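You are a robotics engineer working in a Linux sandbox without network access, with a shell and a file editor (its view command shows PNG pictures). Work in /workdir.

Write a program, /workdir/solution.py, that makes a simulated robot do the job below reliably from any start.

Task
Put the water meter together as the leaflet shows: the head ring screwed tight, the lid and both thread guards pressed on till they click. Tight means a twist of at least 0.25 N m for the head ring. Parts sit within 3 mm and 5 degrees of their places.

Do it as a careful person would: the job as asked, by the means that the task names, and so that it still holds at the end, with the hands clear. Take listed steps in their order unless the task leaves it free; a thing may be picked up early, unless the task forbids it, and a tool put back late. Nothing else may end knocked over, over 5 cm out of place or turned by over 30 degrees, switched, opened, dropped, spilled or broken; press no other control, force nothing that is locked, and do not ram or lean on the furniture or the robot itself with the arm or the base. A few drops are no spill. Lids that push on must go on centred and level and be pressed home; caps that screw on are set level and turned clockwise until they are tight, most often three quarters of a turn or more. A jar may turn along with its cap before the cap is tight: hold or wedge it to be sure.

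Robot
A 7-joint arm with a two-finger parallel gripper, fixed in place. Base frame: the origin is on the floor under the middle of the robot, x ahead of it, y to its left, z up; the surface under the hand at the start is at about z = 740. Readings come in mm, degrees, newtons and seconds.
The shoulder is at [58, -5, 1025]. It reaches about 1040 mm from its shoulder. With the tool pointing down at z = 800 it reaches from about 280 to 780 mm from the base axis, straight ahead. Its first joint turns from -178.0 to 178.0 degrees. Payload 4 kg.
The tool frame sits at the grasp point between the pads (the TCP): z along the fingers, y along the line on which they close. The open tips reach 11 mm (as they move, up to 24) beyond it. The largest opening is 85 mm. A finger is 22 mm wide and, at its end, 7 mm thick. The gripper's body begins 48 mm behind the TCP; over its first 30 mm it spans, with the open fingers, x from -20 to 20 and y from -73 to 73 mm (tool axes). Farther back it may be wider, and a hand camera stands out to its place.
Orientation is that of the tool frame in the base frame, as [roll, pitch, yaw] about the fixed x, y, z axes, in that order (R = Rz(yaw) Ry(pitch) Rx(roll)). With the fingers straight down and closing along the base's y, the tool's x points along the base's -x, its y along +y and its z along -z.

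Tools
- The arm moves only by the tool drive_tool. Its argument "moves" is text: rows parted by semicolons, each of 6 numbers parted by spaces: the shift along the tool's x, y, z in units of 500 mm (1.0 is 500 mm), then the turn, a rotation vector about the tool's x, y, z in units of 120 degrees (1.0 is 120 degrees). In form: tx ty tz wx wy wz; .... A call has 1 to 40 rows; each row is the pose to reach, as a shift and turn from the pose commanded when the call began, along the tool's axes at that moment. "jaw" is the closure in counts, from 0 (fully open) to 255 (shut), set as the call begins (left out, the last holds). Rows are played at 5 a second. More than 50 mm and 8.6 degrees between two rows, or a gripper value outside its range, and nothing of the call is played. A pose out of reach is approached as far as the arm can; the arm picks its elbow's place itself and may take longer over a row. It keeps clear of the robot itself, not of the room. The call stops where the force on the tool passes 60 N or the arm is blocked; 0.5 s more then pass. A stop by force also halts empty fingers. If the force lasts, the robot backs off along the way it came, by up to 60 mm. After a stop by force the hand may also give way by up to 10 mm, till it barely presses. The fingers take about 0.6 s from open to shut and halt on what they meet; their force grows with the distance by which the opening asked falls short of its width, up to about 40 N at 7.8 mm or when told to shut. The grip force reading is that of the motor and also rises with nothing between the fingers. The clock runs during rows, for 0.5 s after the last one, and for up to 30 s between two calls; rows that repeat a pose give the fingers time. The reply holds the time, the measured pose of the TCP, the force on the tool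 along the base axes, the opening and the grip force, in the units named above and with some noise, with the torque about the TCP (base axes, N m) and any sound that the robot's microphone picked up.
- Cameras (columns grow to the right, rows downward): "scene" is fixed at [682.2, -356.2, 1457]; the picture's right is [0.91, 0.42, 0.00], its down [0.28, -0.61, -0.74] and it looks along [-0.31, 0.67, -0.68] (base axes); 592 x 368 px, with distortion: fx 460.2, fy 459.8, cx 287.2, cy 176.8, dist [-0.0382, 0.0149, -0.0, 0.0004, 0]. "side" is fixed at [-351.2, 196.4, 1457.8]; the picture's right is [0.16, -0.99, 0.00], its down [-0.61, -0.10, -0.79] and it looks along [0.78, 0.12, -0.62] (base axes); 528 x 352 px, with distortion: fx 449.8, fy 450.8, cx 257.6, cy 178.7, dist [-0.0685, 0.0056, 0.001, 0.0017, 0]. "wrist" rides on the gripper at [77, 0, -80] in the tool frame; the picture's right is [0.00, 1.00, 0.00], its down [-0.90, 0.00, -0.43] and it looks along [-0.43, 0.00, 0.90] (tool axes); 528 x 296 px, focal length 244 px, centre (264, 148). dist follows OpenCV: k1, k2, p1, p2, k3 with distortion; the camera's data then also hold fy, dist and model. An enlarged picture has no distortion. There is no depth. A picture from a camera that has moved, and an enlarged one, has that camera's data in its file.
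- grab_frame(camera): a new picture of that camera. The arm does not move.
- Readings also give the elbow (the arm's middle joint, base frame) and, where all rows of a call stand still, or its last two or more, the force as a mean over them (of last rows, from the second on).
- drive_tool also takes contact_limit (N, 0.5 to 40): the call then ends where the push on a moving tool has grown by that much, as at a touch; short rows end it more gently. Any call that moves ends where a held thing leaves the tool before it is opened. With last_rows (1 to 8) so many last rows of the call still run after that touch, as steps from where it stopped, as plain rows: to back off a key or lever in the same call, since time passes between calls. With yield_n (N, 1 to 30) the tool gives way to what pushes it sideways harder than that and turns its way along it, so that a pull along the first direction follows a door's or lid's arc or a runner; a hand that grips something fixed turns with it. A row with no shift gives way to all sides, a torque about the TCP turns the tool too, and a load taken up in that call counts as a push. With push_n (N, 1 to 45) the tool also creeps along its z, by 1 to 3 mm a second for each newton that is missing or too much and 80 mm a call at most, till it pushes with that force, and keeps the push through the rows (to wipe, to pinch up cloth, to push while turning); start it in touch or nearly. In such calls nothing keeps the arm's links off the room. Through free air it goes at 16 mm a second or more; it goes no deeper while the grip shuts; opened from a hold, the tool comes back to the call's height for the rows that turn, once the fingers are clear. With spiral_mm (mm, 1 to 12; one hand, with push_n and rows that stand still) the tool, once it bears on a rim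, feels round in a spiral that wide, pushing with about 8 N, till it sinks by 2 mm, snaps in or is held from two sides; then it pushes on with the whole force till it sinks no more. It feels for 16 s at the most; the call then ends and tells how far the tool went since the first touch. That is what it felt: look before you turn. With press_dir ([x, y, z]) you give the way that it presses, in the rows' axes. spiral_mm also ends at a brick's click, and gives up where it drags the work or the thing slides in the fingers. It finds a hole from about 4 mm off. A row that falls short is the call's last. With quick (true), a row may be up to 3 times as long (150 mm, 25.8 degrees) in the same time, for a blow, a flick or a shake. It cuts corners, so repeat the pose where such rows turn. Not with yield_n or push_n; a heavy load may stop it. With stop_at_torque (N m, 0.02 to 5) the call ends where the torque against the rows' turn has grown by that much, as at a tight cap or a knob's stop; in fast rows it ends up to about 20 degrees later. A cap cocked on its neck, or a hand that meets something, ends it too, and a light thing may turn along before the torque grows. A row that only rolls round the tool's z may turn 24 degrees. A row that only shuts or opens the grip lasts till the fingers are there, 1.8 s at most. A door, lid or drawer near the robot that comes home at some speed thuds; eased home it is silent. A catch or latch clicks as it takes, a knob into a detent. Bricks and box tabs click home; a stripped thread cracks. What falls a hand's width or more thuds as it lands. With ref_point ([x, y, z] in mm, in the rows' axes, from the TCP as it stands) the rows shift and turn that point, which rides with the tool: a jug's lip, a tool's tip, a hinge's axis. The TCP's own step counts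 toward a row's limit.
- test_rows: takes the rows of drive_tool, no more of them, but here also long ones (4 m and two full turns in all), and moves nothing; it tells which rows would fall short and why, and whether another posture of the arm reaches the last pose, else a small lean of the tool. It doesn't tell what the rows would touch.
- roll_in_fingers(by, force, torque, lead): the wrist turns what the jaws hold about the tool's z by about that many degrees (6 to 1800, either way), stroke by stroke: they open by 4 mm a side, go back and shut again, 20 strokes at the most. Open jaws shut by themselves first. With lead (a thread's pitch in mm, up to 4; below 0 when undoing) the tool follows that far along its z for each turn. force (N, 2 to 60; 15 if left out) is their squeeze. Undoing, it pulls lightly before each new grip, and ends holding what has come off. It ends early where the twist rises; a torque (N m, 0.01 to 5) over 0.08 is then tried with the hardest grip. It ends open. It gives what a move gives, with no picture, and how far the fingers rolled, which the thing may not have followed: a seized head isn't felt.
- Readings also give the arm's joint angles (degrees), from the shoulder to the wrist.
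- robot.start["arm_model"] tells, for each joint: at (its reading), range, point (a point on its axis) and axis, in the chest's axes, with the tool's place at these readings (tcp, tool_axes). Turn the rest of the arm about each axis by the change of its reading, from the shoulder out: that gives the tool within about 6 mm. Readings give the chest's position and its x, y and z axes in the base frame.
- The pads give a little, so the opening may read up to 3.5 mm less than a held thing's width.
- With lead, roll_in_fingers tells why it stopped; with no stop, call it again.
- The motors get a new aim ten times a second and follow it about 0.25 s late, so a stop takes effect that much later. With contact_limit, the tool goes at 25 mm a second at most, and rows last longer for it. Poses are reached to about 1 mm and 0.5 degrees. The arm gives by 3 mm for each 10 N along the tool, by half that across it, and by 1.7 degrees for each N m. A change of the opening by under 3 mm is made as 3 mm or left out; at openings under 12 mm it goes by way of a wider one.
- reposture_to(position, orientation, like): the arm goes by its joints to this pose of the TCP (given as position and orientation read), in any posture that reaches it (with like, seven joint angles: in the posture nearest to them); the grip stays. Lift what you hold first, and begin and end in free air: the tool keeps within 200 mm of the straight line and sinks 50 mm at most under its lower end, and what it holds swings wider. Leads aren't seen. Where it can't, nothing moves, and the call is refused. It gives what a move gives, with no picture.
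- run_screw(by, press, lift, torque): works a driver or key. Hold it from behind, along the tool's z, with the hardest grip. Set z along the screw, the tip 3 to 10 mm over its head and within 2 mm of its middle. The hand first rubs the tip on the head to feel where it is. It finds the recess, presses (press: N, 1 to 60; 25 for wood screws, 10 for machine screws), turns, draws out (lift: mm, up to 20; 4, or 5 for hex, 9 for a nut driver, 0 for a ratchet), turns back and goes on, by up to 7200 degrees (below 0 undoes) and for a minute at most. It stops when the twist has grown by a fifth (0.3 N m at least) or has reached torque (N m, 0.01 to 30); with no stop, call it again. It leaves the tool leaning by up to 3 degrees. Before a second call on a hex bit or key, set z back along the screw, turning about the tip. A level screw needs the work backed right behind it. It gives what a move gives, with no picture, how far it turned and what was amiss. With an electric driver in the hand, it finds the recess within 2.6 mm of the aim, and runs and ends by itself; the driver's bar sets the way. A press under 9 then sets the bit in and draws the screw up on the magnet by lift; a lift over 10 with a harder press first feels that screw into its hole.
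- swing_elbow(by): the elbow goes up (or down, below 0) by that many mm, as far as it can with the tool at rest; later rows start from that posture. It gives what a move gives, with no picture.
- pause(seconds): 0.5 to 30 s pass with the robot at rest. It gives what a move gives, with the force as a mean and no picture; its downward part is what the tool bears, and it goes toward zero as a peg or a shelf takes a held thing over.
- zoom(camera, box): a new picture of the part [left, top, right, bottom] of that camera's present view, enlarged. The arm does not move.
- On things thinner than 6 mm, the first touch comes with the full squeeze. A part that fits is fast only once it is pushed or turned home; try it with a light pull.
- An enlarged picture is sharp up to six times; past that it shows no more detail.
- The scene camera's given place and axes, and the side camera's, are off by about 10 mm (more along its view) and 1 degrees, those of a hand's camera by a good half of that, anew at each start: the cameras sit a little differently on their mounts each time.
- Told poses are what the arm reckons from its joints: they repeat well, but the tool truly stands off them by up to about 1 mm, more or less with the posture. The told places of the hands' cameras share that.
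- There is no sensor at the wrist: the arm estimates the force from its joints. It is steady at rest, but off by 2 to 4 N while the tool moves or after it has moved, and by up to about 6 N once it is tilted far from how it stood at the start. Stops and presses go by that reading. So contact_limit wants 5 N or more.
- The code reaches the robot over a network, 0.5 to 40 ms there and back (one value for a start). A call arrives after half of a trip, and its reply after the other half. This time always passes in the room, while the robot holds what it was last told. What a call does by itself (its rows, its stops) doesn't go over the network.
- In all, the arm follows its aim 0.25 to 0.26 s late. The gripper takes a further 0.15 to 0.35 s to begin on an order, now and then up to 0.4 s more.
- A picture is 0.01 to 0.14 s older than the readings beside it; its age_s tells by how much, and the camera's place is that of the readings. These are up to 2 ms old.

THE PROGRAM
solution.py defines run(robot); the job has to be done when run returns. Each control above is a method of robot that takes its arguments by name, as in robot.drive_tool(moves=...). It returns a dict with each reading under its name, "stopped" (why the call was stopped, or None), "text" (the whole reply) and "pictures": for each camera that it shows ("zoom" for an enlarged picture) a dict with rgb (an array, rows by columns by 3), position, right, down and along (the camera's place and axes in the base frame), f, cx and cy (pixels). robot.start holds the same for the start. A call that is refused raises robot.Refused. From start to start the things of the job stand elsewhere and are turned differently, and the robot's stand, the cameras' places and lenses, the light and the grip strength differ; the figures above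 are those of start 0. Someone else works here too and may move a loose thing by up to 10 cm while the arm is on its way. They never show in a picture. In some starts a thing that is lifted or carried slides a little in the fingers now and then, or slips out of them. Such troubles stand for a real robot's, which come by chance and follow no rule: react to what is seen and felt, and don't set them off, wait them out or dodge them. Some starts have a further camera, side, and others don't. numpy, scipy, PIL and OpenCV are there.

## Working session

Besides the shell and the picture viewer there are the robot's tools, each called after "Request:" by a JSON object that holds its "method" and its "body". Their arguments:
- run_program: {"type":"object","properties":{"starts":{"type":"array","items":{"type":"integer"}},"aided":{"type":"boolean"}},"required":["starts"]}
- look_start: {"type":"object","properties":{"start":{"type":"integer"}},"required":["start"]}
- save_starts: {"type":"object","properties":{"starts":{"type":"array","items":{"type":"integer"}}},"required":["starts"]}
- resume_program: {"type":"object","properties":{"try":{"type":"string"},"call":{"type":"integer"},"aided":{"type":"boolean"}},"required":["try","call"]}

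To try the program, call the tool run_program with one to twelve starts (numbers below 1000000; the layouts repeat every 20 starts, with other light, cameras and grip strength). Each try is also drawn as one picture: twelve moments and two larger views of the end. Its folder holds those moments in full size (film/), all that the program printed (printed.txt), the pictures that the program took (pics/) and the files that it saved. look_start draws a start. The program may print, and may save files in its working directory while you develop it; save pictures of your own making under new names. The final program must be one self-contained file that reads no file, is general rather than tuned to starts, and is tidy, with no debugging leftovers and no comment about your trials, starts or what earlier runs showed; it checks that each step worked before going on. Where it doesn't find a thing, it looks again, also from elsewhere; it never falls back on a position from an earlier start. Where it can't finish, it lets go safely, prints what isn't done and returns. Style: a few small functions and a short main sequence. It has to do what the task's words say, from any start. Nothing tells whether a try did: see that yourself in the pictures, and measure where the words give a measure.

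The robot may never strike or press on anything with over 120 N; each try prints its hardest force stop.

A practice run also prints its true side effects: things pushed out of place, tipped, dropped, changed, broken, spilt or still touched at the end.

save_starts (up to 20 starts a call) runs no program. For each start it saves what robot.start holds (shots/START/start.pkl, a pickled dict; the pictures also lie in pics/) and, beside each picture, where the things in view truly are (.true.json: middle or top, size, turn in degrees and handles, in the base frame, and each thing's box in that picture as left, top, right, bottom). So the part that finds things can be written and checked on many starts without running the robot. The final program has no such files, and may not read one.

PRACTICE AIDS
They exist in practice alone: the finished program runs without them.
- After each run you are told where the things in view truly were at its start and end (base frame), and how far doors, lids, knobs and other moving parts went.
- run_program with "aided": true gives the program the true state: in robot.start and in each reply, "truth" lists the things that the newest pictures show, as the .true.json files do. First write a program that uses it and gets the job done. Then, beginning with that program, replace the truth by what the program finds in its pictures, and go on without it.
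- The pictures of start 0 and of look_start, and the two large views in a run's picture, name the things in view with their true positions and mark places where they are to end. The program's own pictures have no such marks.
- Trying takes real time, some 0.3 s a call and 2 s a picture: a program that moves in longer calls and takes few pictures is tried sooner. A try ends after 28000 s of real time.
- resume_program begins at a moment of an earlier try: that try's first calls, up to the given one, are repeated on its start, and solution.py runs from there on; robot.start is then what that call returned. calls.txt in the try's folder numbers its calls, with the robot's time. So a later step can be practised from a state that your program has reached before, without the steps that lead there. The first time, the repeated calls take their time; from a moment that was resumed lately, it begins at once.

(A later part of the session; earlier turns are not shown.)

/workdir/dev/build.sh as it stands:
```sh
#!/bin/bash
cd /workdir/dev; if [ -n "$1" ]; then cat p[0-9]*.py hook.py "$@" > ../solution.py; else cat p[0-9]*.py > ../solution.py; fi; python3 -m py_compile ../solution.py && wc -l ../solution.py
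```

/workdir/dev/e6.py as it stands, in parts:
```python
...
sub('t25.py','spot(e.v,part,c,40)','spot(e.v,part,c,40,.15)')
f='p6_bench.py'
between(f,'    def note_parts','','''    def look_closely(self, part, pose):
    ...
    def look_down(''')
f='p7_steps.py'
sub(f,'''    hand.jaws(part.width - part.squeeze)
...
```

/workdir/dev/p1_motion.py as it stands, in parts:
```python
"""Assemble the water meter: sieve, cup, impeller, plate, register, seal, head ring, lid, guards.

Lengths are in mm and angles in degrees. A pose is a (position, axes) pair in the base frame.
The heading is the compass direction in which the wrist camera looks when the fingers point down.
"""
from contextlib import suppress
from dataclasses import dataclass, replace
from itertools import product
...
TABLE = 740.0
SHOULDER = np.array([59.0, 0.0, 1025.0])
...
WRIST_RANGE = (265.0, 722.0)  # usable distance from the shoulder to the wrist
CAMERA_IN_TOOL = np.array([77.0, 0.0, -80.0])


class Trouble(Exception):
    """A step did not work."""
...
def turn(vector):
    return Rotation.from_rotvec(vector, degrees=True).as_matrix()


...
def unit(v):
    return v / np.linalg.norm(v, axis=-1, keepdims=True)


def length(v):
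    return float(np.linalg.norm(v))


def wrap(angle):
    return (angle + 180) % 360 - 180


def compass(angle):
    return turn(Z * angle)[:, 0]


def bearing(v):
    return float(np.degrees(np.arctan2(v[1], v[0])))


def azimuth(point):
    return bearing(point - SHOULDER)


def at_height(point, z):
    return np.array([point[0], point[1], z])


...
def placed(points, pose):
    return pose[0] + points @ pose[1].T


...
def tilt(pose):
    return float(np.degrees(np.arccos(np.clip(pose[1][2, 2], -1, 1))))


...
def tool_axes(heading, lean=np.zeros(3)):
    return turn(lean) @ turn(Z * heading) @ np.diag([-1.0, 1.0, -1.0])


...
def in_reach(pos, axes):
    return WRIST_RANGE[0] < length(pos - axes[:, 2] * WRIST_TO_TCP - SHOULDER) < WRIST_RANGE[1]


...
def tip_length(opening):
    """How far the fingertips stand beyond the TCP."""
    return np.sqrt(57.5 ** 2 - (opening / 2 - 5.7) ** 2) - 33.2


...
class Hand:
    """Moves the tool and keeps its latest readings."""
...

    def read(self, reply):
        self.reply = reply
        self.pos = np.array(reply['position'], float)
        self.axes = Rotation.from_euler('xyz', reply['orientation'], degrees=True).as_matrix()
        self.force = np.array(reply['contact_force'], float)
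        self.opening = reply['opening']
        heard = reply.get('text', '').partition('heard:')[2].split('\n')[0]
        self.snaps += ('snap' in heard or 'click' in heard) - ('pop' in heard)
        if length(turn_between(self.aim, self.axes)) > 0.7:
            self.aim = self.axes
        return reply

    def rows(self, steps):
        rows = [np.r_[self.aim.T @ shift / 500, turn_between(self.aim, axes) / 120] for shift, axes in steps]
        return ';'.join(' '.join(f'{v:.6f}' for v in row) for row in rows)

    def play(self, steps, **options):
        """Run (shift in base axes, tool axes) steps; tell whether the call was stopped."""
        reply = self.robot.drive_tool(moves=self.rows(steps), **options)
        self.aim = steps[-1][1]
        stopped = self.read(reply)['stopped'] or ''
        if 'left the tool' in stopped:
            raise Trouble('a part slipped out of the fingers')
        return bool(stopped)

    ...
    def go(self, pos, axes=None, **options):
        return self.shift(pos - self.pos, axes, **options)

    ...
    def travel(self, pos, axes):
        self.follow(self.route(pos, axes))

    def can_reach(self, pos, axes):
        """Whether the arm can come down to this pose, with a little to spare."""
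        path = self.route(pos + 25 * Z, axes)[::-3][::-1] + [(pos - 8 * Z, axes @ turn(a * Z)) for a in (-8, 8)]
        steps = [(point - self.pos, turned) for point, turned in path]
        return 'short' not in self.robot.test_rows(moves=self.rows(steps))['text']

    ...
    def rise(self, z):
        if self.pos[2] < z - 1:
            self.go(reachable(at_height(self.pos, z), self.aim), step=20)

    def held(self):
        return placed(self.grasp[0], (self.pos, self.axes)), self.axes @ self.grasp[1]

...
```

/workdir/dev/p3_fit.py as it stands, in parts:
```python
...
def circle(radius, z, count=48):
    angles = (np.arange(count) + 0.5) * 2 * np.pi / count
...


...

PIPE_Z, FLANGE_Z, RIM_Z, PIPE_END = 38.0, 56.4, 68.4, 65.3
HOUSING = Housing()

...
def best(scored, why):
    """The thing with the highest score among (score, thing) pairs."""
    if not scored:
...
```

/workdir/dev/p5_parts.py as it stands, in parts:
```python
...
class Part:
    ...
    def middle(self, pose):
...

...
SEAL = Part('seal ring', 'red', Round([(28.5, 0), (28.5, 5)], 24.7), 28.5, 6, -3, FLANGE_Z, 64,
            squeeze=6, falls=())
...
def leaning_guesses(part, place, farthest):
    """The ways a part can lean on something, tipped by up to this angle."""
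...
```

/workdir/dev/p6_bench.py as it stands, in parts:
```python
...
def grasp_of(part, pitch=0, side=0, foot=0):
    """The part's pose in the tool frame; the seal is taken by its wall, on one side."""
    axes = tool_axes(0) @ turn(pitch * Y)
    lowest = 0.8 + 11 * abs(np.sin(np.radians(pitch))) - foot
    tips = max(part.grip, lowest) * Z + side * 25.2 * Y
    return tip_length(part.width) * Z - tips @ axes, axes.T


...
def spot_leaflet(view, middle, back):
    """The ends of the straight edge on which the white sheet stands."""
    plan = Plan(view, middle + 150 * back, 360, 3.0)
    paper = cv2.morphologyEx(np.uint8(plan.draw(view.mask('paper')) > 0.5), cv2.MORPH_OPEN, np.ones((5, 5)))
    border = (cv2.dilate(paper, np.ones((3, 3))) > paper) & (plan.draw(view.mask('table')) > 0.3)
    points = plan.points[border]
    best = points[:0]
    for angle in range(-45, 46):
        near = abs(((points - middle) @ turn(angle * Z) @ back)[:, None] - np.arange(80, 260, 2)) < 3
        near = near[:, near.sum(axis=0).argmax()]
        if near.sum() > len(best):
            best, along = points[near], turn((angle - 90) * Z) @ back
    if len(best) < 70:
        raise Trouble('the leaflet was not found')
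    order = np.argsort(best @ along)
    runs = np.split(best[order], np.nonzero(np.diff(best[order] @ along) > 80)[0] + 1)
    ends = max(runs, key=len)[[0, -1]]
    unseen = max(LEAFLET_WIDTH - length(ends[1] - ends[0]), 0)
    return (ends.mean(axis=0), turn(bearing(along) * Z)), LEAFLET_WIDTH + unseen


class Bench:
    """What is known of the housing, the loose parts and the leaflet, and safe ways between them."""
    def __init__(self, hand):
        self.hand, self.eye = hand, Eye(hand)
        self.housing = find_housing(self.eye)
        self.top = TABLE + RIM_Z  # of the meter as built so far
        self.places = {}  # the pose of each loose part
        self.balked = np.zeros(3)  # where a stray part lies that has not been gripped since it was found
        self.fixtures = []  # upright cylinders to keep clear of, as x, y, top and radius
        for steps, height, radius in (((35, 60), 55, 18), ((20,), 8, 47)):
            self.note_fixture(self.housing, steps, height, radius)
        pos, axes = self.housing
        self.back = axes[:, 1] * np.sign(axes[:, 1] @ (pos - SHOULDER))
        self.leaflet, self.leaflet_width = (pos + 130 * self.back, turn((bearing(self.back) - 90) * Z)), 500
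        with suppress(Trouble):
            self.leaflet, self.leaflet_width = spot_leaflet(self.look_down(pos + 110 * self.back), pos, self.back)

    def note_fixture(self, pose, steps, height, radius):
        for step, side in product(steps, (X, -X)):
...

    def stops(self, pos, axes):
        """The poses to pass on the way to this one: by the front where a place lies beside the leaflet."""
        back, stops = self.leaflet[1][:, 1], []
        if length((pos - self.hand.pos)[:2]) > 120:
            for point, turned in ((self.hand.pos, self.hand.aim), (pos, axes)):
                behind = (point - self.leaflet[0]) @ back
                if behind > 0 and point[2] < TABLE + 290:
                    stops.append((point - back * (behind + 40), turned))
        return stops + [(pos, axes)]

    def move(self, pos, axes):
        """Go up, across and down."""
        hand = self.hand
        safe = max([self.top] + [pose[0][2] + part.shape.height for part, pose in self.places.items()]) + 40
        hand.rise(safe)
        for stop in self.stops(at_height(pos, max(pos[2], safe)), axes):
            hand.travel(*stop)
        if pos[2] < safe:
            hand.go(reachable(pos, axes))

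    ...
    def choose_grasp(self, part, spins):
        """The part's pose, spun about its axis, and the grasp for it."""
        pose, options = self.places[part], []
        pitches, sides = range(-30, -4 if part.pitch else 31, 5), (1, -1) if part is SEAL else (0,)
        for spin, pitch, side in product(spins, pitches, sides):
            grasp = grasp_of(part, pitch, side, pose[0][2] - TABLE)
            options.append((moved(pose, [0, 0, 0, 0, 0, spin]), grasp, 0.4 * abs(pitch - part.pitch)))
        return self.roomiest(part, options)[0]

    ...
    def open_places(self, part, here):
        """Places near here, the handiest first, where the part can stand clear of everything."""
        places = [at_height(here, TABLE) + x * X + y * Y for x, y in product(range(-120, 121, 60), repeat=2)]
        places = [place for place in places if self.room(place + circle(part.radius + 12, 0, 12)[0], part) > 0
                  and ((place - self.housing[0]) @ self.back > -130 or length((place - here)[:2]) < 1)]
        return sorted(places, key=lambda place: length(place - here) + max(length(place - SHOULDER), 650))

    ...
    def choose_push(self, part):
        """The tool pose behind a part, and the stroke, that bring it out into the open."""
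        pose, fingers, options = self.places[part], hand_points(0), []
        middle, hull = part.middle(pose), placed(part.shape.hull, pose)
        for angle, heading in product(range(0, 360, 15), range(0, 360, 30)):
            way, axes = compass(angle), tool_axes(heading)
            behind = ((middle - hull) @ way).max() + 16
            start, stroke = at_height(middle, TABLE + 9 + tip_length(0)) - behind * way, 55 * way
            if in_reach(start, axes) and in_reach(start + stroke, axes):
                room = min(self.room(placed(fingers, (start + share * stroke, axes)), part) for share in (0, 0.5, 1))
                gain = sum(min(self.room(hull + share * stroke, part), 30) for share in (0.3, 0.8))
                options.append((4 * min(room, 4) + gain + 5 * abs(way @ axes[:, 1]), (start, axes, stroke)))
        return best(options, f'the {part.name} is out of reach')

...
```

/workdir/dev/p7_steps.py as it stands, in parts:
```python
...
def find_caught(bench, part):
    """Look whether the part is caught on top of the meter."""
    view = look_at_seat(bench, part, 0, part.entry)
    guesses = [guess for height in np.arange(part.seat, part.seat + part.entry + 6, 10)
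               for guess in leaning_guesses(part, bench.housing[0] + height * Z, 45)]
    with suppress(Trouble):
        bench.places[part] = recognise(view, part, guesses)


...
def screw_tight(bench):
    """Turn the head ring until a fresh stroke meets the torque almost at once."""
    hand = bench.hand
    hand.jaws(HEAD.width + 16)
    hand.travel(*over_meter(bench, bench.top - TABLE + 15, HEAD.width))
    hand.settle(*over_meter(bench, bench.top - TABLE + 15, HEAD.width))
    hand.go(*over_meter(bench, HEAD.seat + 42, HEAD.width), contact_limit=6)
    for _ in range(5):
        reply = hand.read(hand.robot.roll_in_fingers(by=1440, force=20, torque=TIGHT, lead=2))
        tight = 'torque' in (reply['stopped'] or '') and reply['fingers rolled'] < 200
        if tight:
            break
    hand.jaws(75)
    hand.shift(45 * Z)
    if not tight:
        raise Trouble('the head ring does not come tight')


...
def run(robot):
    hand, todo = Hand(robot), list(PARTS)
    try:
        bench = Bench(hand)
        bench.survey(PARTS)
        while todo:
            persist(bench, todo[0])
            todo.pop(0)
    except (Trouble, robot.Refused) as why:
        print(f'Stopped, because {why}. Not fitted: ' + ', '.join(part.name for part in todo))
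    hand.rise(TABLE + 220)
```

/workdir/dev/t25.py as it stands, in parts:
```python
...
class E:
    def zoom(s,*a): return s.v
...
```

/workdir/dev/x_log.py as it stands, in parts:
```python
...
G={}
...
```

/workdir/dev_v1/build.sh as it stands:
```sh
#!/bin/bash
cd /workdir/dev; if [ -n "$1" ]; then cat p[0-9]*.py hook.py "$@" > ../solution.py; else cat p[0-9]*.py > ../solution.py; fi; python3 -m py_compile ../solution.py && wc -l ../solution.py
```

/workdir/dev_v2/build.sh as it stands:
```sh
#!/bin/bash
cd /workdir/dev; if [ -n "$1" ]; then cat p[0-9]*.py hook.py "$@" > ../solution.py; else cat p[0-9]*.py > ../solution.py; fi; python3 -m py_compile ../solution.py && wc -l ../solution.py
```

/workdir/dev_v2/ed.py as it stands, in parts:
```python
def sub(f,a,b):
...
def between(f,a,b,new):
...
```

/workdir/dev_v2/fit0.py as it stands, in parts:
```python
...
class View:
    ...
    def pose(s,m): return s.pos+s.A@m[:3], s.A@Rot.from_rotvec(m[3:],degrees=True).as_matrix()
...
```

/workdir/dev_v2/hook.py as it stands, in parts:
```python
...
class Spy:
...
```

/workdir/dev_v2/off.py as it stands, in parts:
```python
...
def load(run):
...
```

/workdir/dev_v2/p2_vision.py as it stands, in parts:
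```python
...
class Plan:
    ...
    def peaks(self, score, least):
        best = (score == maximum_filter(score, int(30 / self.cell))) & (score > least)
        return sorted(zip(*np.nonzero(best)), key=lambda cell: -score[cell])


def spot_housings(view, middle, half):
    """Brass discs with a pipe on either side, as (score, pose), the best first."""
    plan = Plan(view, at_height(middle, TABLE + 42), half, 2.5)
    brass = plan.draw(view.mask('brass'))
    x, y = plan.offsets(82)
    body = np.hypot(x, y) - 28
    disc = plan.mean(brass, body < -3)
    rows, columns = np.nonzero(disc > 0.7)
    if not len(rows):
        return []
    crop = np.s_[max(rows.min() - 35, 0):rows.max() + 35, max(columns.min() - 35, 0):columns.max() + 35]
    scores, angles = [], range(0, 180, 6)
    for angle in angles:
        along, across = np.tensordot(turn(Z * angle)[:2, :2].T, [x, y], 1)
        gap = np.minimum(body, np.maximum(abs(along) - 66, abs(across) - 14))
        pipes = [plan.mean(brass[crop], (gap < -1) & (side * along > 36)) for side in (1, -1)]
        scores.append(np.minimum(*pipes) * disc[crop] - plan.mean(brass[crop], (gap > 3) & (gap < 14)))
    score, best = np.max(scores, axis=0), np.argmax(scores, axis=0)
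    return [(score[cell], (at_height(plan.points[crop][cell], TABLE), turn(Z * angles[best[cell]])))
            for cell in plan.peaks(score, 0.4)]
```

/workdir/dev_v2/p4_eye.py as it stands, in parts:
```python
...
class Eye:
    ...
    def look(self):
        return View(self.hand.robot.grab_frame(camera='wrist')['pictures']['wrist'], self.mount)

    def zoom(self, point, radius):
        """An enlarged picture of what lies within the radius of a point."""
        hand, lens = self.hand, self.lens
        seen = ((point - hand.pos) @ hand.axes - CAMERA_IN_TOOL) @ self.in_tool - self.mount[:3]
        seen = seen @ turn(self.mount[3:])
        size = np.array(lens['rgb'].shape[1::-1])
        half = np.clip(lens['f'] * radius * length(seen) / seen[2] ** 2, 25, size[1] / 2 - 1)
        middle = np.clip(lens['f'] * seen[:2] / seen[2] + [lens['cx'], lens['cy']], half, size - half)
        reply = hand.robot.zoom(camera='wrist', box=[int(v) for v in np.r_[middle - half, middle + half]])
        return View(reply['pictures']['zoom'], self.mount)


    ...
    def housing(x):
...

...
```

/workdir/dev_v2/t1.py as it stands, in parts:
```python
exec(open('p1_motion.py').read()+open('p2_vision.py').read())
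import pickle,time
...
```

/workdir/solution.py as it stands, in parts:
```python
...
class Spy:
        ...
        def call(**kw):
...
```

```bash
cd /workdir/dev; python3 - <<'E'
from ed import *
sub('p1_motion.py','''    def held(self):
''','''    def unwind(self):
        """Bring a wrist that has flipped over back to the usual posture, high above the table."""
        angle = azimuth(self.pos)
        high = at_height(SHOULDER + 400 * compass(angle), TABLE + 350)
        self.rise(high[2])
        self.go(high, step=30)
        with suppress(self.robot.Refused):
            self.read(self.robot.reposture_to(position=high.tolist(), orientation=[180, 0, wrap(angle + 90)],
                                              like=[angle, 15, 0, 85, 0, 80, 90]))

    def held(self):
''')
sub('p6_bench.py','''        hand.rise(safe)
        for stop''','''        hand.rise(safe)
        if abs(hand.reply['joint angles'][4]) > 100:
            hand.unwind()
        for stop''')
sub('p6_bench.py','lowest = 0.8 + 11 * abs(np.sin(np.radians(pitch))) - foot','lowest = 0.4 + 12 * abs(np.sin(np.radians(pitch))) - foot')
sub('p6_bench.py','''        pitches, sides = range(-30, -4 if part.pitch else 31, 5), (1, -1) if part is SEAL else (0,)
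        for spin, pitch, side in product(spins, pitches, sides):
            grasp = grasp_of(part, pitch, side, pose[0][2] - TABLE)
''','''        foot, pitches = pose[0][2] - TABLE, range(-30, -4 if part.pitch else 31, 5)
        if part is SEAL and foot < 4:
            pitches = [0]
        for spin, pitch, side in product(spins, pitches, (1, -1) if part is SEAL else [0]):
            grasp = grasp_of(part, pitch, side, foot)
''')
sub('p6_bench.py','''    def stops(self, pos, axes):''','''    def crowding(self, point):
        """How far a place lies inside the zone where the meter is in the hand's way."""
        return max(160 - length((point - self.housing[0])[:2]), 0)

    def stops(self, pos, axes):''')
sub('p6_bench.py','''        return sorted(places, key=lambda place: length(place - here) + max(length(place - SHOULDER), 650))''',
'''        return sorted(places, key=lambda place: length(place - here) + 2 * self.crowding(place)
                      + max(length(place - SHOULDER), 650))''')
between('p6_bench.py','        middle, hull = part.middle(pose), placed(part.shape.hull, pose)\n','            if in_reach(start, axes) and in_reach(start + stroke','''        middle, hull = part.middle(pose), placed(part.shape.hull, pose)
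        inside = part is SEAL and tilt(pose) < 30
        for angle, heading in product(range(0, 360, 15), range(0, 360, 30)):
            way, axes = compass(angle), tool_axes(heading)
            behind, tips = (0, 1.5) if inside else (((middle - hull) @ way).max() + 16, 9)
            start, stroke = at_height(middle, TABLE + tips + tip_length(0)) - behind * way, 55 * way
''')
sub('p6_bench.py','''                options.append((4 * min(room, 4) + gain + 5 * abs(way @ axes[:, 1]), (start, axes, stroke)))''',
'''                gain += 5 * abs(way @ axes[:, 1]) - 0.4 * self.crowding(middle + stroke)
                options.append((4 * min(room, 4) + gain, (start, axes, stroke)))''')
sub('p7_steps.py','''    guesses = [guess for height in np.arange(part.seat, part.seat + part.entry + 6, 10)
               for guess in leaning_guesses(part, bench.housing[0] + height * Z, 45)]
''','''    guesses = []
    for height in np.arange(part.seat, part.seat + part.entry + 6, 10):
        guesses += leaning_guesses(part, bench.housing[0] + height * Z, 45)
        for perch in bench.housing[0] + circle(15, height, 6)[0]:
            guesses += leaning_guesses(part, perch, 0)
''')
E
cat ed.py; sed -n '/def choose_push/,/def look_down/p' p6_bench.py
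cat > x_6.py <<'E'
def run(robot):
    robot=G['robot']=Spy(robot); hand=Hand(robot)
    hand.unwind()
    hand.travel(np.array([500.,-90,930]),tool_axes(-180))
    print(hand.reply['joint angles'])
E
./build.sh x_6.py
```

```text
def sub(f,a,b):
    s=open(f).read(); assert s.count(a)==1,(f,a,s.count(a)); open(f,'w').write(s.replace(a,b))
def between(f,a,b,new):
    s=open(f).read(); i=s.index(a); j=s.index(b,i) if b else len(s); open(f,'w').write(s[:i]+new+s[j:])
    def choose_push(self, part):
        """The tool pose behind a part, and the stroke, that bring it out into the open."""
        pose, fingers, options = self.places[part], hand_points(0), []
        middle, hull = part.middle(pose), placed(part.shape.hull, pose)
        inside = part is SEAL and tilt(pose) < 30
        for angle, heading in product(range(0, 360, 15), range(0, 360, 30)):
            way, axes = compass(angle), tool_axes(heading)
            behind, tips = (0, 1.5) if inside else (((middle - hull) @ way).max() + 16, 9)
            start, stroke = at_height(middle, TABLE + tips + tip_length(0)) - behind * way, 55 * way
            if in_reach(start, axes) and in_reach(start + stroke, axes):
                room = min(self.room(placed(fingers, (start + share * stroke, axes)), part) for share in (0, 0.5, 1))
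                gain = sum(min(self.room(hull + share * stroke, part), 30) for share in (0.3, 0.8))
                gain += 5 * abs(way @ axes[:, 1]) - 0.4 * self.crowding(middle + stroke)
                options.append((4 * min(room, 4) + gain, (start, axes, stroke)))
        return best(options, f'the {part.name} is out of reach')

    def look_down(self, point, distance=330, turned=180):
1529 ../solution.py
```

Request:
{"method": "resume_program", "body": {"try": "033_start25", "call": 520}}

```text
start 25: the program crashed; ended at 1163 s after 0 calls; force stops 0; side effects: none; picture: runs/034_start25/film.png
truly, at the start (base frame, mm): sieve basket middle [422.0, -80.0, 752.0], turned -92.0 degrees; measuring cup middle [404.0, 42.0, 755.0], turned -139.0 degrees; impeller middle [353.0, 143.0, 763.0], turned -79.0 degrees; bearing plate middle [317.0, -91.0, 747.0], turned 141.0 degrees; dial register middle [549.0, -238.0, 752.0], turned -106.0 degrees; seal ring middle [410.0, -234.0, 752.0], turned -90.0 degrees; head ring middle [515.0, 24.0, 771.0], turned -36.0 degrees; dial lid middle [388.0, -373.0, 746.0], turned -150.0 degrees; thread guard middle [336.0, -22.0, 756.0], turned -162.0 degrees; thread guard middle [460.0, -172.0, 756.0], turned -139.0 degrees
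truly, at the end (base frame, mm): sieve basket middle [500.0, -90.0, 804.0], turned 105.0 degrees; measuring cup middle [500.0, -89.0, 810.0], turned -99.0 degrees; impeller middle [500.0, -90.0, 821.0], turned -37.0 degrees; bearing plate middle [500.0, -89.0, 828.0], turned 176.0 degrees; dial register middle [500.0, -90.0, 847.0], turned -36.0 degrees; seal ring middle [499.0, -90.0, 798.0], turned -3.0 degrees; head ring middle [500.0, -90.0, 832.0], turned 152.0 degrees; dial lid middle [388.0, -373.0, 746.0], turned -150.0 degrees; thread guard middle [336.0, -22.0, 756.0], turned -162.0 degrees; thread guard middle [460.0, -172.0, 756.0], turned -139.0 degrees; leaflet middle [788.0, -147.0, 873.0], turned -83.0 degrees
truly, parts that move: brown mailer right inner wall turns from 90 (shut) to 0 (open) degrees: 0 at the start, 0 to 0 on the way, 0 at the end; brown mailer right wall top turns from 90 (shut) to 0 (open) degrees: 0 at the start, 0 to 0 on the way, 0 at the end; brown mailer right outer wall turns from 90 (shut) to 0 (open) degrees: -0 at the start, -0 to -0 on the way, -0 at the end; brown mailer right back ear turns from 90 (shut) to 0 (open) degrees: 0 at the start, 0 to 0 on the way, 0 at the end; brown mailer right lid wing turns from 90 (shut) to 0 (open) degrees: 0 at the start, 0 to 0 on the way, 0 at the end; brown mailer right front ear turns from 90 (shut) to 0 (open) degrees: -0 at the start, -0 to -0 on the way, -0 at the end; brown mailer tuck flap turns from 90 (shut) to 0 (open) degrees: -0 at the start, -0 to -0 on the way, -0 at the end
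Traceback (most recent call last):
  File "solution.py", line 1526, in run
    robot=G['robot']=Spy(robot); hand=Hand(robot)
          ^
NameError: name 'G' is not defined
```

```bash
cd /workdir/dev; ./build.sh x_log.py x_6.py
```

```text
1581 ../solution.py
```

Request:
{"method": "resume_program", "body": {"try": "033_start25", "call": 520}}

```text
start 25: the program ran to its end; ended at 1188 s after 4 calls; force stops 0; side effects: none; picture: runs/035_start25/film.png
truly, at the start (base frame, mm): sieve basket middle [422.0, -80.0, 752.0], turned -92.0 degrees; measuring cup middle [404.0, 42.0, 755.0], turned -139.0 degrees; impeller middle [353.0, 143.0, 763.0], turned -79.0 degrees; bearing plate middle [317.0, -91.0, 747.0], turned 141.0 degrees; dial register middle [549.0, -238.0, 752.0], turned -106.0 degrees; seal ring middle [410.0, -234.0, 752.0], turned -90.0 degrees; head ring middle [515.0, 24.0, 771.0], turned -36.0 degrees; dial lid middle [388.0, -373.0, 746.0], turned -150.0 degrees; thread guard middle [336.0, -22.0, 756.0], turned -162.0 degrees; thread guard middle [460.0, -172.0, 756.0], turned -139.0 degrees
truly, at the end (base frame, mm): dial register middle [500.0, -90.0, 847.0], turned -36.0 degrees; seal ring middle [499.0, -90.0, 798.0], turned -3.0 degrees; head ring middle [500.0, -90.0, 832.0], turned 152.0 degrees; dial lid middle [388.0, -373.0, 746.0], turned -150.0 degrees; thread guard middle [336.0, -22.0, 756.0], turned -162.0 degrees; thread guard middle [460.0, -172.0, 756.0], turned -139.0 degrees; leaflet middle [788.0, -147.0, 873.0], turned -83.0 degrees
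[-2.8, 25.7, 13.0, 96.2, -7.1, 59.0, 19.0]
```

```bash
cd /workdir; cut -c1-220 runs/035_start25/log.txt | sed -E 's/ M\[[^]]*\]//'; sed -n '518,524p' runs/035_start25/calls.txt | cut -c1-100
```

```text
  #1 t1165.7  r11 P[500.5, -90.1, 1090.1] O[179.9, 0.0, 137.6] F[1.1, -1.0, 0.0] op76.0 g0.1 J[18, 22, 47, 77, 164, -88, -16]
  #2 t1166.8  r3 P[450.0, -80.3, 1089.3] O[179.9, 0.0, 137.6] F[1.6, -2.1, -0.2] op76.0 g0.1 J[24, 14, 48, 86, 170, -84, -19]
  #3 t1183.3 reposture_to{'position': [450.81324741623644, -80.51322344275576, 1090.0], 'orientation': [180, 0, 78.38800116330549], 'like': [-11.611998836694493, 15, 0, 85, 0, 80, 90]} r1 P[450.7, -80.8, 1090.1] O[-180.0
  #4 t1187.5  r18 P[500.2, -88.8, 929.9] O[-179.5, 0.1, 0.7] F[1.2, -1.7, -0.1] op76.0 g0.0 J[-3, 26, 13, 96, -7, 59, 19]
518 1160.4 s roll_in_fingers
519 1161.6 s drive_tool
520 1163.0 s drive_tool
521 1165.7 s drive_tool
522 1166.8 s drive_tool
523 1183.3 s reposture_to
524 1187.5 s drive_tool
```

```bash
cd /workdir; ls tmp | head -60; ls start0/pics; python3 - <<'E'
import json
d=json.load(open('/workdir/shots/0/pics/000_scene.true.json')) if __import__('os').path.exists('/workdir/shots/0/pics/000_scene.true.json') else None
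print(str(d)[:1500])
E
```

```text
a.png
all_scene0.png
all_scene1.png
all_side0.png
all_side1.png
all_wrist0.png
all_wrist1.png
b.png
head.pkl
hous.pkl
o1
o2
000_scene.json
000_scene.png
000_side.json
000_side.png
000_wrist.json
000_wrist.png
{'time_s': 0.0, 'things': [{'name': 'sieve basket', 'centre': [250.0, 366.0, 752.0], 'size': [42.0, 42.0, 25.0], 'yaw': 73.0, 'tilt': 0, 'foot_top_z': [740.0, 765.0], 'box': [236, 152, 254, 172]}, {'name': 'measuring cup', 'centre': [326.0, 639.0, 755.0], 'size': [36.0, 36.0, 31.0], 'yaw': -177.0, 'tilt': 0, 'foot_top_z': [740.0, 771.0], 'box': [309, 101, 324, 118]}, {'name': 'impeller', 'centre': [380.0, 243.0, 763.0], 'size': [29.0, 28.0, 47.0], 'yaw': 166.0, 'tilt': 0, 'foot_top_z': [740.0, 787.0], 'box': [265, 199, 280, 221]}, {'name': 'bearing plate', 'centre': [356.0, 390.0, 747.0], 'size': [40.0, 40.0, 14.0], 'yaw': 27.0, 'tilt': 0, 'foot_top_z': [740.0, 754.0], 'box': [281, 162, 298, 176]}, {'name': 'dial register', 'centre': [145.0, 442.0, 752.0], 'size': [41.0, 41.0, 24.0], 'yaw': 141.0, 'tilt': 0, 'foot_top_z': [740.0, 764.0], 'box': [214, 125, 231, 142]}, {'name': 'seal ring', 'centre': [491.0, 159.0, 752.0], 'size': [57.0, 57.0, 5.0], 'yaw': -45.0, 'tilt': 0, 'foot_top_z': [750.0, 755.0], 'box': [291, 246, 322, 272]}, {'name': 'head ring', 'centre': [405.0, 106.0, 771.0], 'size': [57.0, 57.0, 63.0], 'yaw': 14.0, 'tilt': 0, 'foot_top_z': [740.0, 803.0], 'box': [238, 237, 269, 281]}, {'name': 'dial lid', 'centre': [544.0, 77.0, 746.0], 'size': [56.0, 56.0, 12.0], 'yaw': 64.0, 'tilt': 0, 'foot_top_z': [740.0, 752.0], 'box': [301, 290, 333, 321]}, {'name': 'thread guard', 'centre': [294.0, 429.0, 756.0], 'size': [33.0, 33.0, 19.0], 'yaw': -127.0, 'tilt': 90, 'foot_to
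```

View /workdir/start0/pics/000_scene.png

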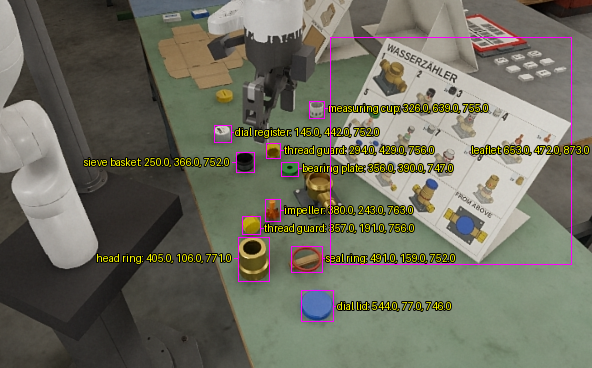

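```bash
cd /workdir; ls runs | head -12; ls runs/001*/pics | head -20; ls runs/002*/pics | head -20; cat dev/e1.py | head -30
```

```text
002_start0
004_start0
005_start1
006_start1
007_start1
008_start20
008_start21
008_start22
009_start20
009_start21
010_start0
011_start0
from ed import *
f='p1_motion.py'
sub(f,'''def roll_at(point, heading):''','''def reachable(pos, axes):
    """The position, drawn in towards the shoulder as far as the length of the arm requires."""
    wrist = pos - axes[:, 2] * WRIST_TO_TCP - SHOULDER
    most = np.sqrt(max(WRIST_RANGE[1] ** 2 - wrist[2] ** 2, 0))
    return pos - compass(bearing(wrist)) * max(length(wrist[:2]) - most, 0)


def roll_at(point, heading):''')
sub(f,'''            path.append((point, tool_axes(heading0 + sweep * s, lean0 + (lean - lean0) * s)))
''','''            turned = tool_axes(heading0 + sweep * s, lean0 + (lean - lean0) * s)
            path.append((reachable(point, turned), turned))
''')
sub(f,'''    def rise(self, z):
        if self.pos[2] < z - 1:
            self.go(at_height(self.pos, z), step=20)
''','''    def rise(self, z):
        if self.pos[2] < z - 1:
            self.go(reachable(at_height(self.pos, z), self.aim), step=20)
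''')
sub(f,'''def tilt(pose):''','''def nudged(pose, change, height):
    """A pose shifted along its levelled axes and turned about its own, round the point at this height."""
    pos, axes = pose
    turned = axes @ turn(change[3:])
    return pos + turn(swing(axes[:, 2], Z)) @ axes @ change[:3] + height * (axes - turned)[:, 2], turned


def tilt(pose):''')
f='p3_fit.py'ls: cannot access 'runs/001*/pics': No such file or directory
ls: cannot access 'runs/002*/pics': No such file or directory
```

```bash
cd /workdir; ls runs/002_start0 runs/004_start0 pics | head -50; sed -n 1,40p runs/002_start0/solution.py | cut -c1-160
```

```text
pics:

runs/002_start0:
calls.txt
film.png
printed.txt
solution.py

runs/004_start0:
calls.txt
film.png
log.pkl
printed.txt
solution.py
import numpy as np
def run(robot):
    print(robot.start.keys())
    print(robot.start.get('truth'))
    for box in ([330,30,575,265],[360,45,470,125],[440,80,560,180],[330,95,440,185],[410,130,530,230],[420,185,510,255],[285,160,355,225],[225,190,335,290],[205
        r=robot.zoom(camera='scene',box=box)
        p=r['pictures']['zoom']
        print({k:(v if k!='rgb' else v.shape) for k,v in p.items()})
    for box in ([320,50,440,140],[200,10,350,170]):
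        r=robot.zoom(camera='wrist',box=box)
        p=r['pictures']['zoom']
        print({k:(v if k!='rgb' else v.shape) for k,v in p.items()})
    print(r['text'])
```

```bash
cd /workdir/dev; cat > x_7.py <<'E'
def run(robot):
    import PIL.Image
    hand=Hand(robot); G['robot']=Spy(robot); G['robot'].fits=[]; G['cand']=[]
    bench=Bench(hand)
    pos,axes=bench.leaflet
    back=axes[:,1]
    mid=pos+95*back+135*Z
    ax=tool_axes(bearing(back))@turn(-25*Y)
    bench.move(at_height(pos-90*back,TABLE+290),ax)
    v=bench.eye.look(); PIL.Image.fromarray(v.rgb).save('whole.png')
    for k,s in enumerate((-105,105)):
        for j,h in enumerate((65,-65)):
            p=mid+s*axes[:,0]+h*unit(0.57*back+0.82*Z)
            PIL.Image.fromarray(bench.eye.zoom(p,110).rgb).save(f'z{j}{k}.png')
E
./build.sh x_log.py x_7.py
```

```text
1590 ../solution.py
```

Request:
{"method": "run_program", "body": {"starts": [3]}}

```text
start 3: the program ran to its end; ended at 38 s after 24 calls; force stops 0; side effects: none; picture: runs/036_start3/film.png
truly, at the start (base frame, mm): sieve basket middle [473.0, 576.0, 752.0], turned -42.0 degrees; measuring cup middle [282.0, 346.0, 755.0], turned -150.0 degrees; impeller middle [340.0, 219.0, 763.0], turned -178.0 degrees; bearing plate middle [388.0, 396.0, 747.0], turned 54.0 degrees; dial register middle [392.0, 518.0, 752.0], turned 8.0 degrees; seal ring middle [527.0, 195.0, 752.0], turned -45.0 degrees; head ring middle [619.0, 257.0, 771.0], turned 176.0 degrees; dial lid middle [746.0, 138.0, 746.0], turned 175.0 degrees; thread guard middle [385.0, 292.0, 756.0], turned -94.0 degrees; thread guard middle [544.0, 287.0, 756.0], turned -126.0 degrees
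truly, at the end (base frame, mm): sieve basket middle [473.0, 576.0, 752.0], turned -42.0 degrees; measuring cup middle [282.0, 346.0, 755.0], turned -150.0 degrees; impeller middle [340.0, 219.0, 763.0], turned -178.0 degrees; bearing plate middle [388.0, 396.0, 747.0], turned 54.0 degrees; dial register middle [392.0, 518.0, 752.0], turned 8.0 degrees; seal ring middle [527.0, 195.0, 752.0], turned -45.0 degrees; head ring middle [619.0, 257.0, 771.0], turned 176.0 degrees; dial lid middle [746.0, 138.0, 746.0], turned 175.0 degrees; thread guard middle [385.0, 292.0, 756.0], turned -94.0 degrees; thread guard middle [544.0, 287.0, 756.0], turned -126.0 degrees; leaflet middle [724.0, 445.0, 873.0], turned -40.0 degrees
```

```bash
cd /workdir/runs/036_start3; python3 - <<'E'
from PIL import Image
ims=[[Image.open(f'z{j}{k}.png') for k in (0,1)] for j in (0,1)]
w,h=ims[0][0].size; print(w,h)
M=Image.new('RGB',(2*w,2*h))
for j in (0,1):
    for k in (0,1): M.paste(ims[j][k].resize((w,h)),(k*w,j*h))
M.thumbnail((1400,1400)); M.save('/workdir/tmp/a.png')
E
```

```text
528 296
```

View /workdir/tmp/a.png

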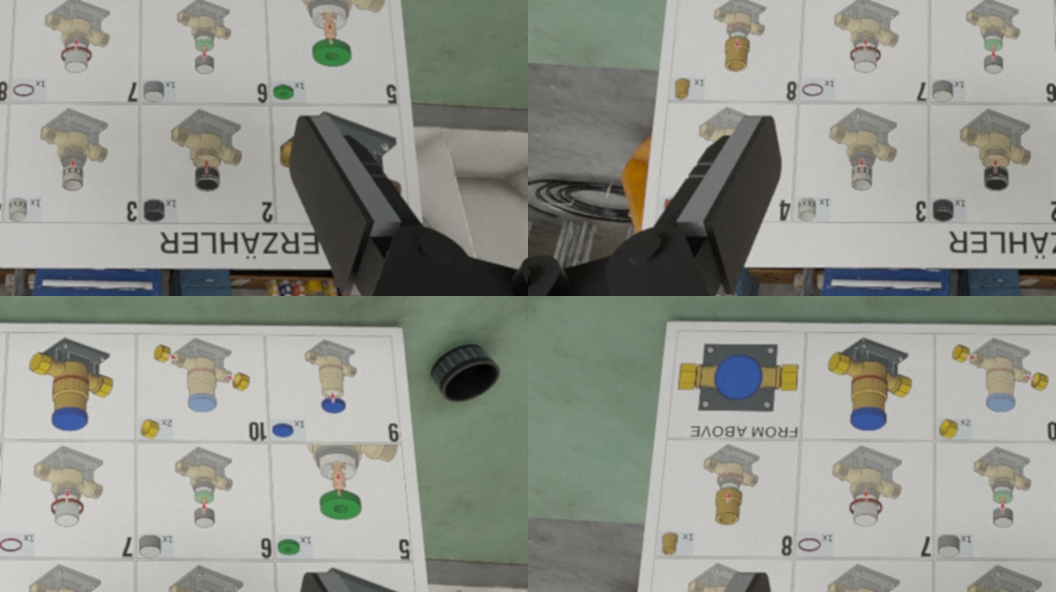

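```bash
cd /workdir/dev; python3 - <<'E'
from ed import *
f='p1_motion.py'
sub(f,'''"""Assemble the water meter: sieve, cup, impeller, plate, register, seal, head ring, lid, guards.

''','''"""Assemble the water meter: sieve, cup, impeller, plate, register, seal, head ring, lid, guards.

The wrist camera finds each thing by its colour and measures it by fitting its shape to the edges in a
picture. Each part is measured before it is gripped, in the fingers, and again once it is fitted. A part
that has been moved or has fallen is looked for, stood up and fitted again. The main sequence is run().

''')
sub(f,'''CAMERA_IN_TOOL = np.array([77.0, 0.0, -80.0])
''','''CAMERA_IN_TOOL = np.array([77.0, 0.0, -80.0])
PIPE_Z, FLANGE_Z, RIM_Z = 38.0, 56.4, 68.4  # heights on the housing, over the table
PIPE_END = 65.3  # from the housing's axis
''')
sub(f,'''    def read(self, reply):
        self.reply = reply
''','''    def call(self, control, **arguments):
        try:
            return getattr(self.robot, control)(**arguments)
        except self.robot.Refused as why:
            raise Trouble(f'the robot refused a call ({why})') from why

    def read(self, reply):
        self.reply = reply
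''')
sub(f,"self.robot.drive_tool(moves=self.rows(steps), **options)","self.call('drive_tool', moves=self.rows(steps), **options)")
sub(f,"self.robot.test_rows(moves=self.rows(steps))","self.call('test_rows', moves=self.rows(steps))")
sub(f,'''        with suppress(self.robot.Refused):
            self.read(self.robot.reposture_to(position=high.tolist(), orientation=[180, 0, wrap(angle + 90)],
                                              like=[angle, 15, 0, 85, 0, 80, 90]))
''','''        with suppress(Trouble):
            self.read(self.call('reposture_to', position=high.tolist(), orientation=[180, 0, wrap(angle + 90)],
                                like=[angle, 15, 0, 85, 0, 80, 90]))
''')
f='p2_vision.py'
sub(f,'''        best = (score == maximum_filter(score, int(30 / self.cell))) & (score > least)
        return sorted(zip(*np.nonzero(best)),''','''        highest = (score == maximum_filter(score, int(30 / self.cell))) & (score > least)
        return sorted(zip(*np.nonzero(highest)),''')
sub(f,"score, best = np.max","score, which = np.max")
sub(f,"angles[best[cell]]","angles[which[cell]]")
f='p3_fit.py'
sub(f,'''PIPE_Z, FLANGE_Z, RIM_Z, PIPE_END = 38.0, 56.4, 68.4, 65.3
''','')
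f='p4_eye.py'
sub(f,"self.hand.robot.grab_frame(camera='wrist')","self.hand.call('grab_frame', camera='wrist')")
sub(f,"hand.robot.zoom(camera='wrist',","hand.call('zoom', camera='wrist',")
f='p6_bench.py'
sub(f,"    best = points[:0]","    edge = points[:0]")
sub(f,'''len(best):
            best, along''','''len(edge):
            edge, along''')
sub(f,"if len(best) < 70","if len(edge) < 70")
sub(f,'''    order = np.argsort(best @ along)
    runs = np.split(best[order], np.nonzero(np.diff(best[order] @ along) > 80)[0] + 1)
''','''    edge = edge[np.argsort(edge @ along)]
    runs = np.split(edge, np.nonzero(np.diff(edge @ along) > 80)[0] + 1)
''')
f='p7_steps.py'
sub(f,"hand.robot.roll_in_fingers(by=1440,","hand.call('roll_in_fingers', by=1440,")
sub(f,"    except (Trouble, robot.Refused) as why:","    except Trouble as why:")
E
./build.sh; cd ..; python3 -m pyflakes solution.py 2>&1 | head; awk 'length>118{print FILENAME":"NR": "length}' solution.py; python3 - <<'E'
import ast,re
src=open('/workdir/solution.py').read(); t=ast.parse(src)
names=[n.name for n in ast.walk(t) if isinstance(n,(ast.FunctionDef,ast.ClassDef))]+[x.id for n in t.body if isinstance(n,ast.Assign) for tg in n.targets for x in ast.walk(tg) if isinstance(x,ast.Name)]+[a.asname or a.name for n in t.body if isinstance(n,(ast.Import,ast.ImportFrom)) for a in n.names]
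print([n for n in names if len(re.findall(r'\b'+n+r'\b',src))<2])
print(sorted([(n.end_lineno-n.lineno+1,n.name) for n in ast.walk(t) if isinstance(n,ast.FunctionDef)])[-8:], len([n for n in ast.walk(t) if isinstance(n,ast.FunctionDef)]))
E
cd dev; ./build.sh x_log.py; cp -r /workdir/dev /workdir/dev_v3
```

```text
1510 ../solution.py
python3.13: No module named pyflakes
[]
[(16, 'screw_tight'), (17, 'grip'), (19, 'spot_leaflet'), (20, 'route'), (20, 'spot_housings'), (21, '__init__'), (21, 'skim'), (24, 'calibrate')] 162
1587 ../solution.py
```

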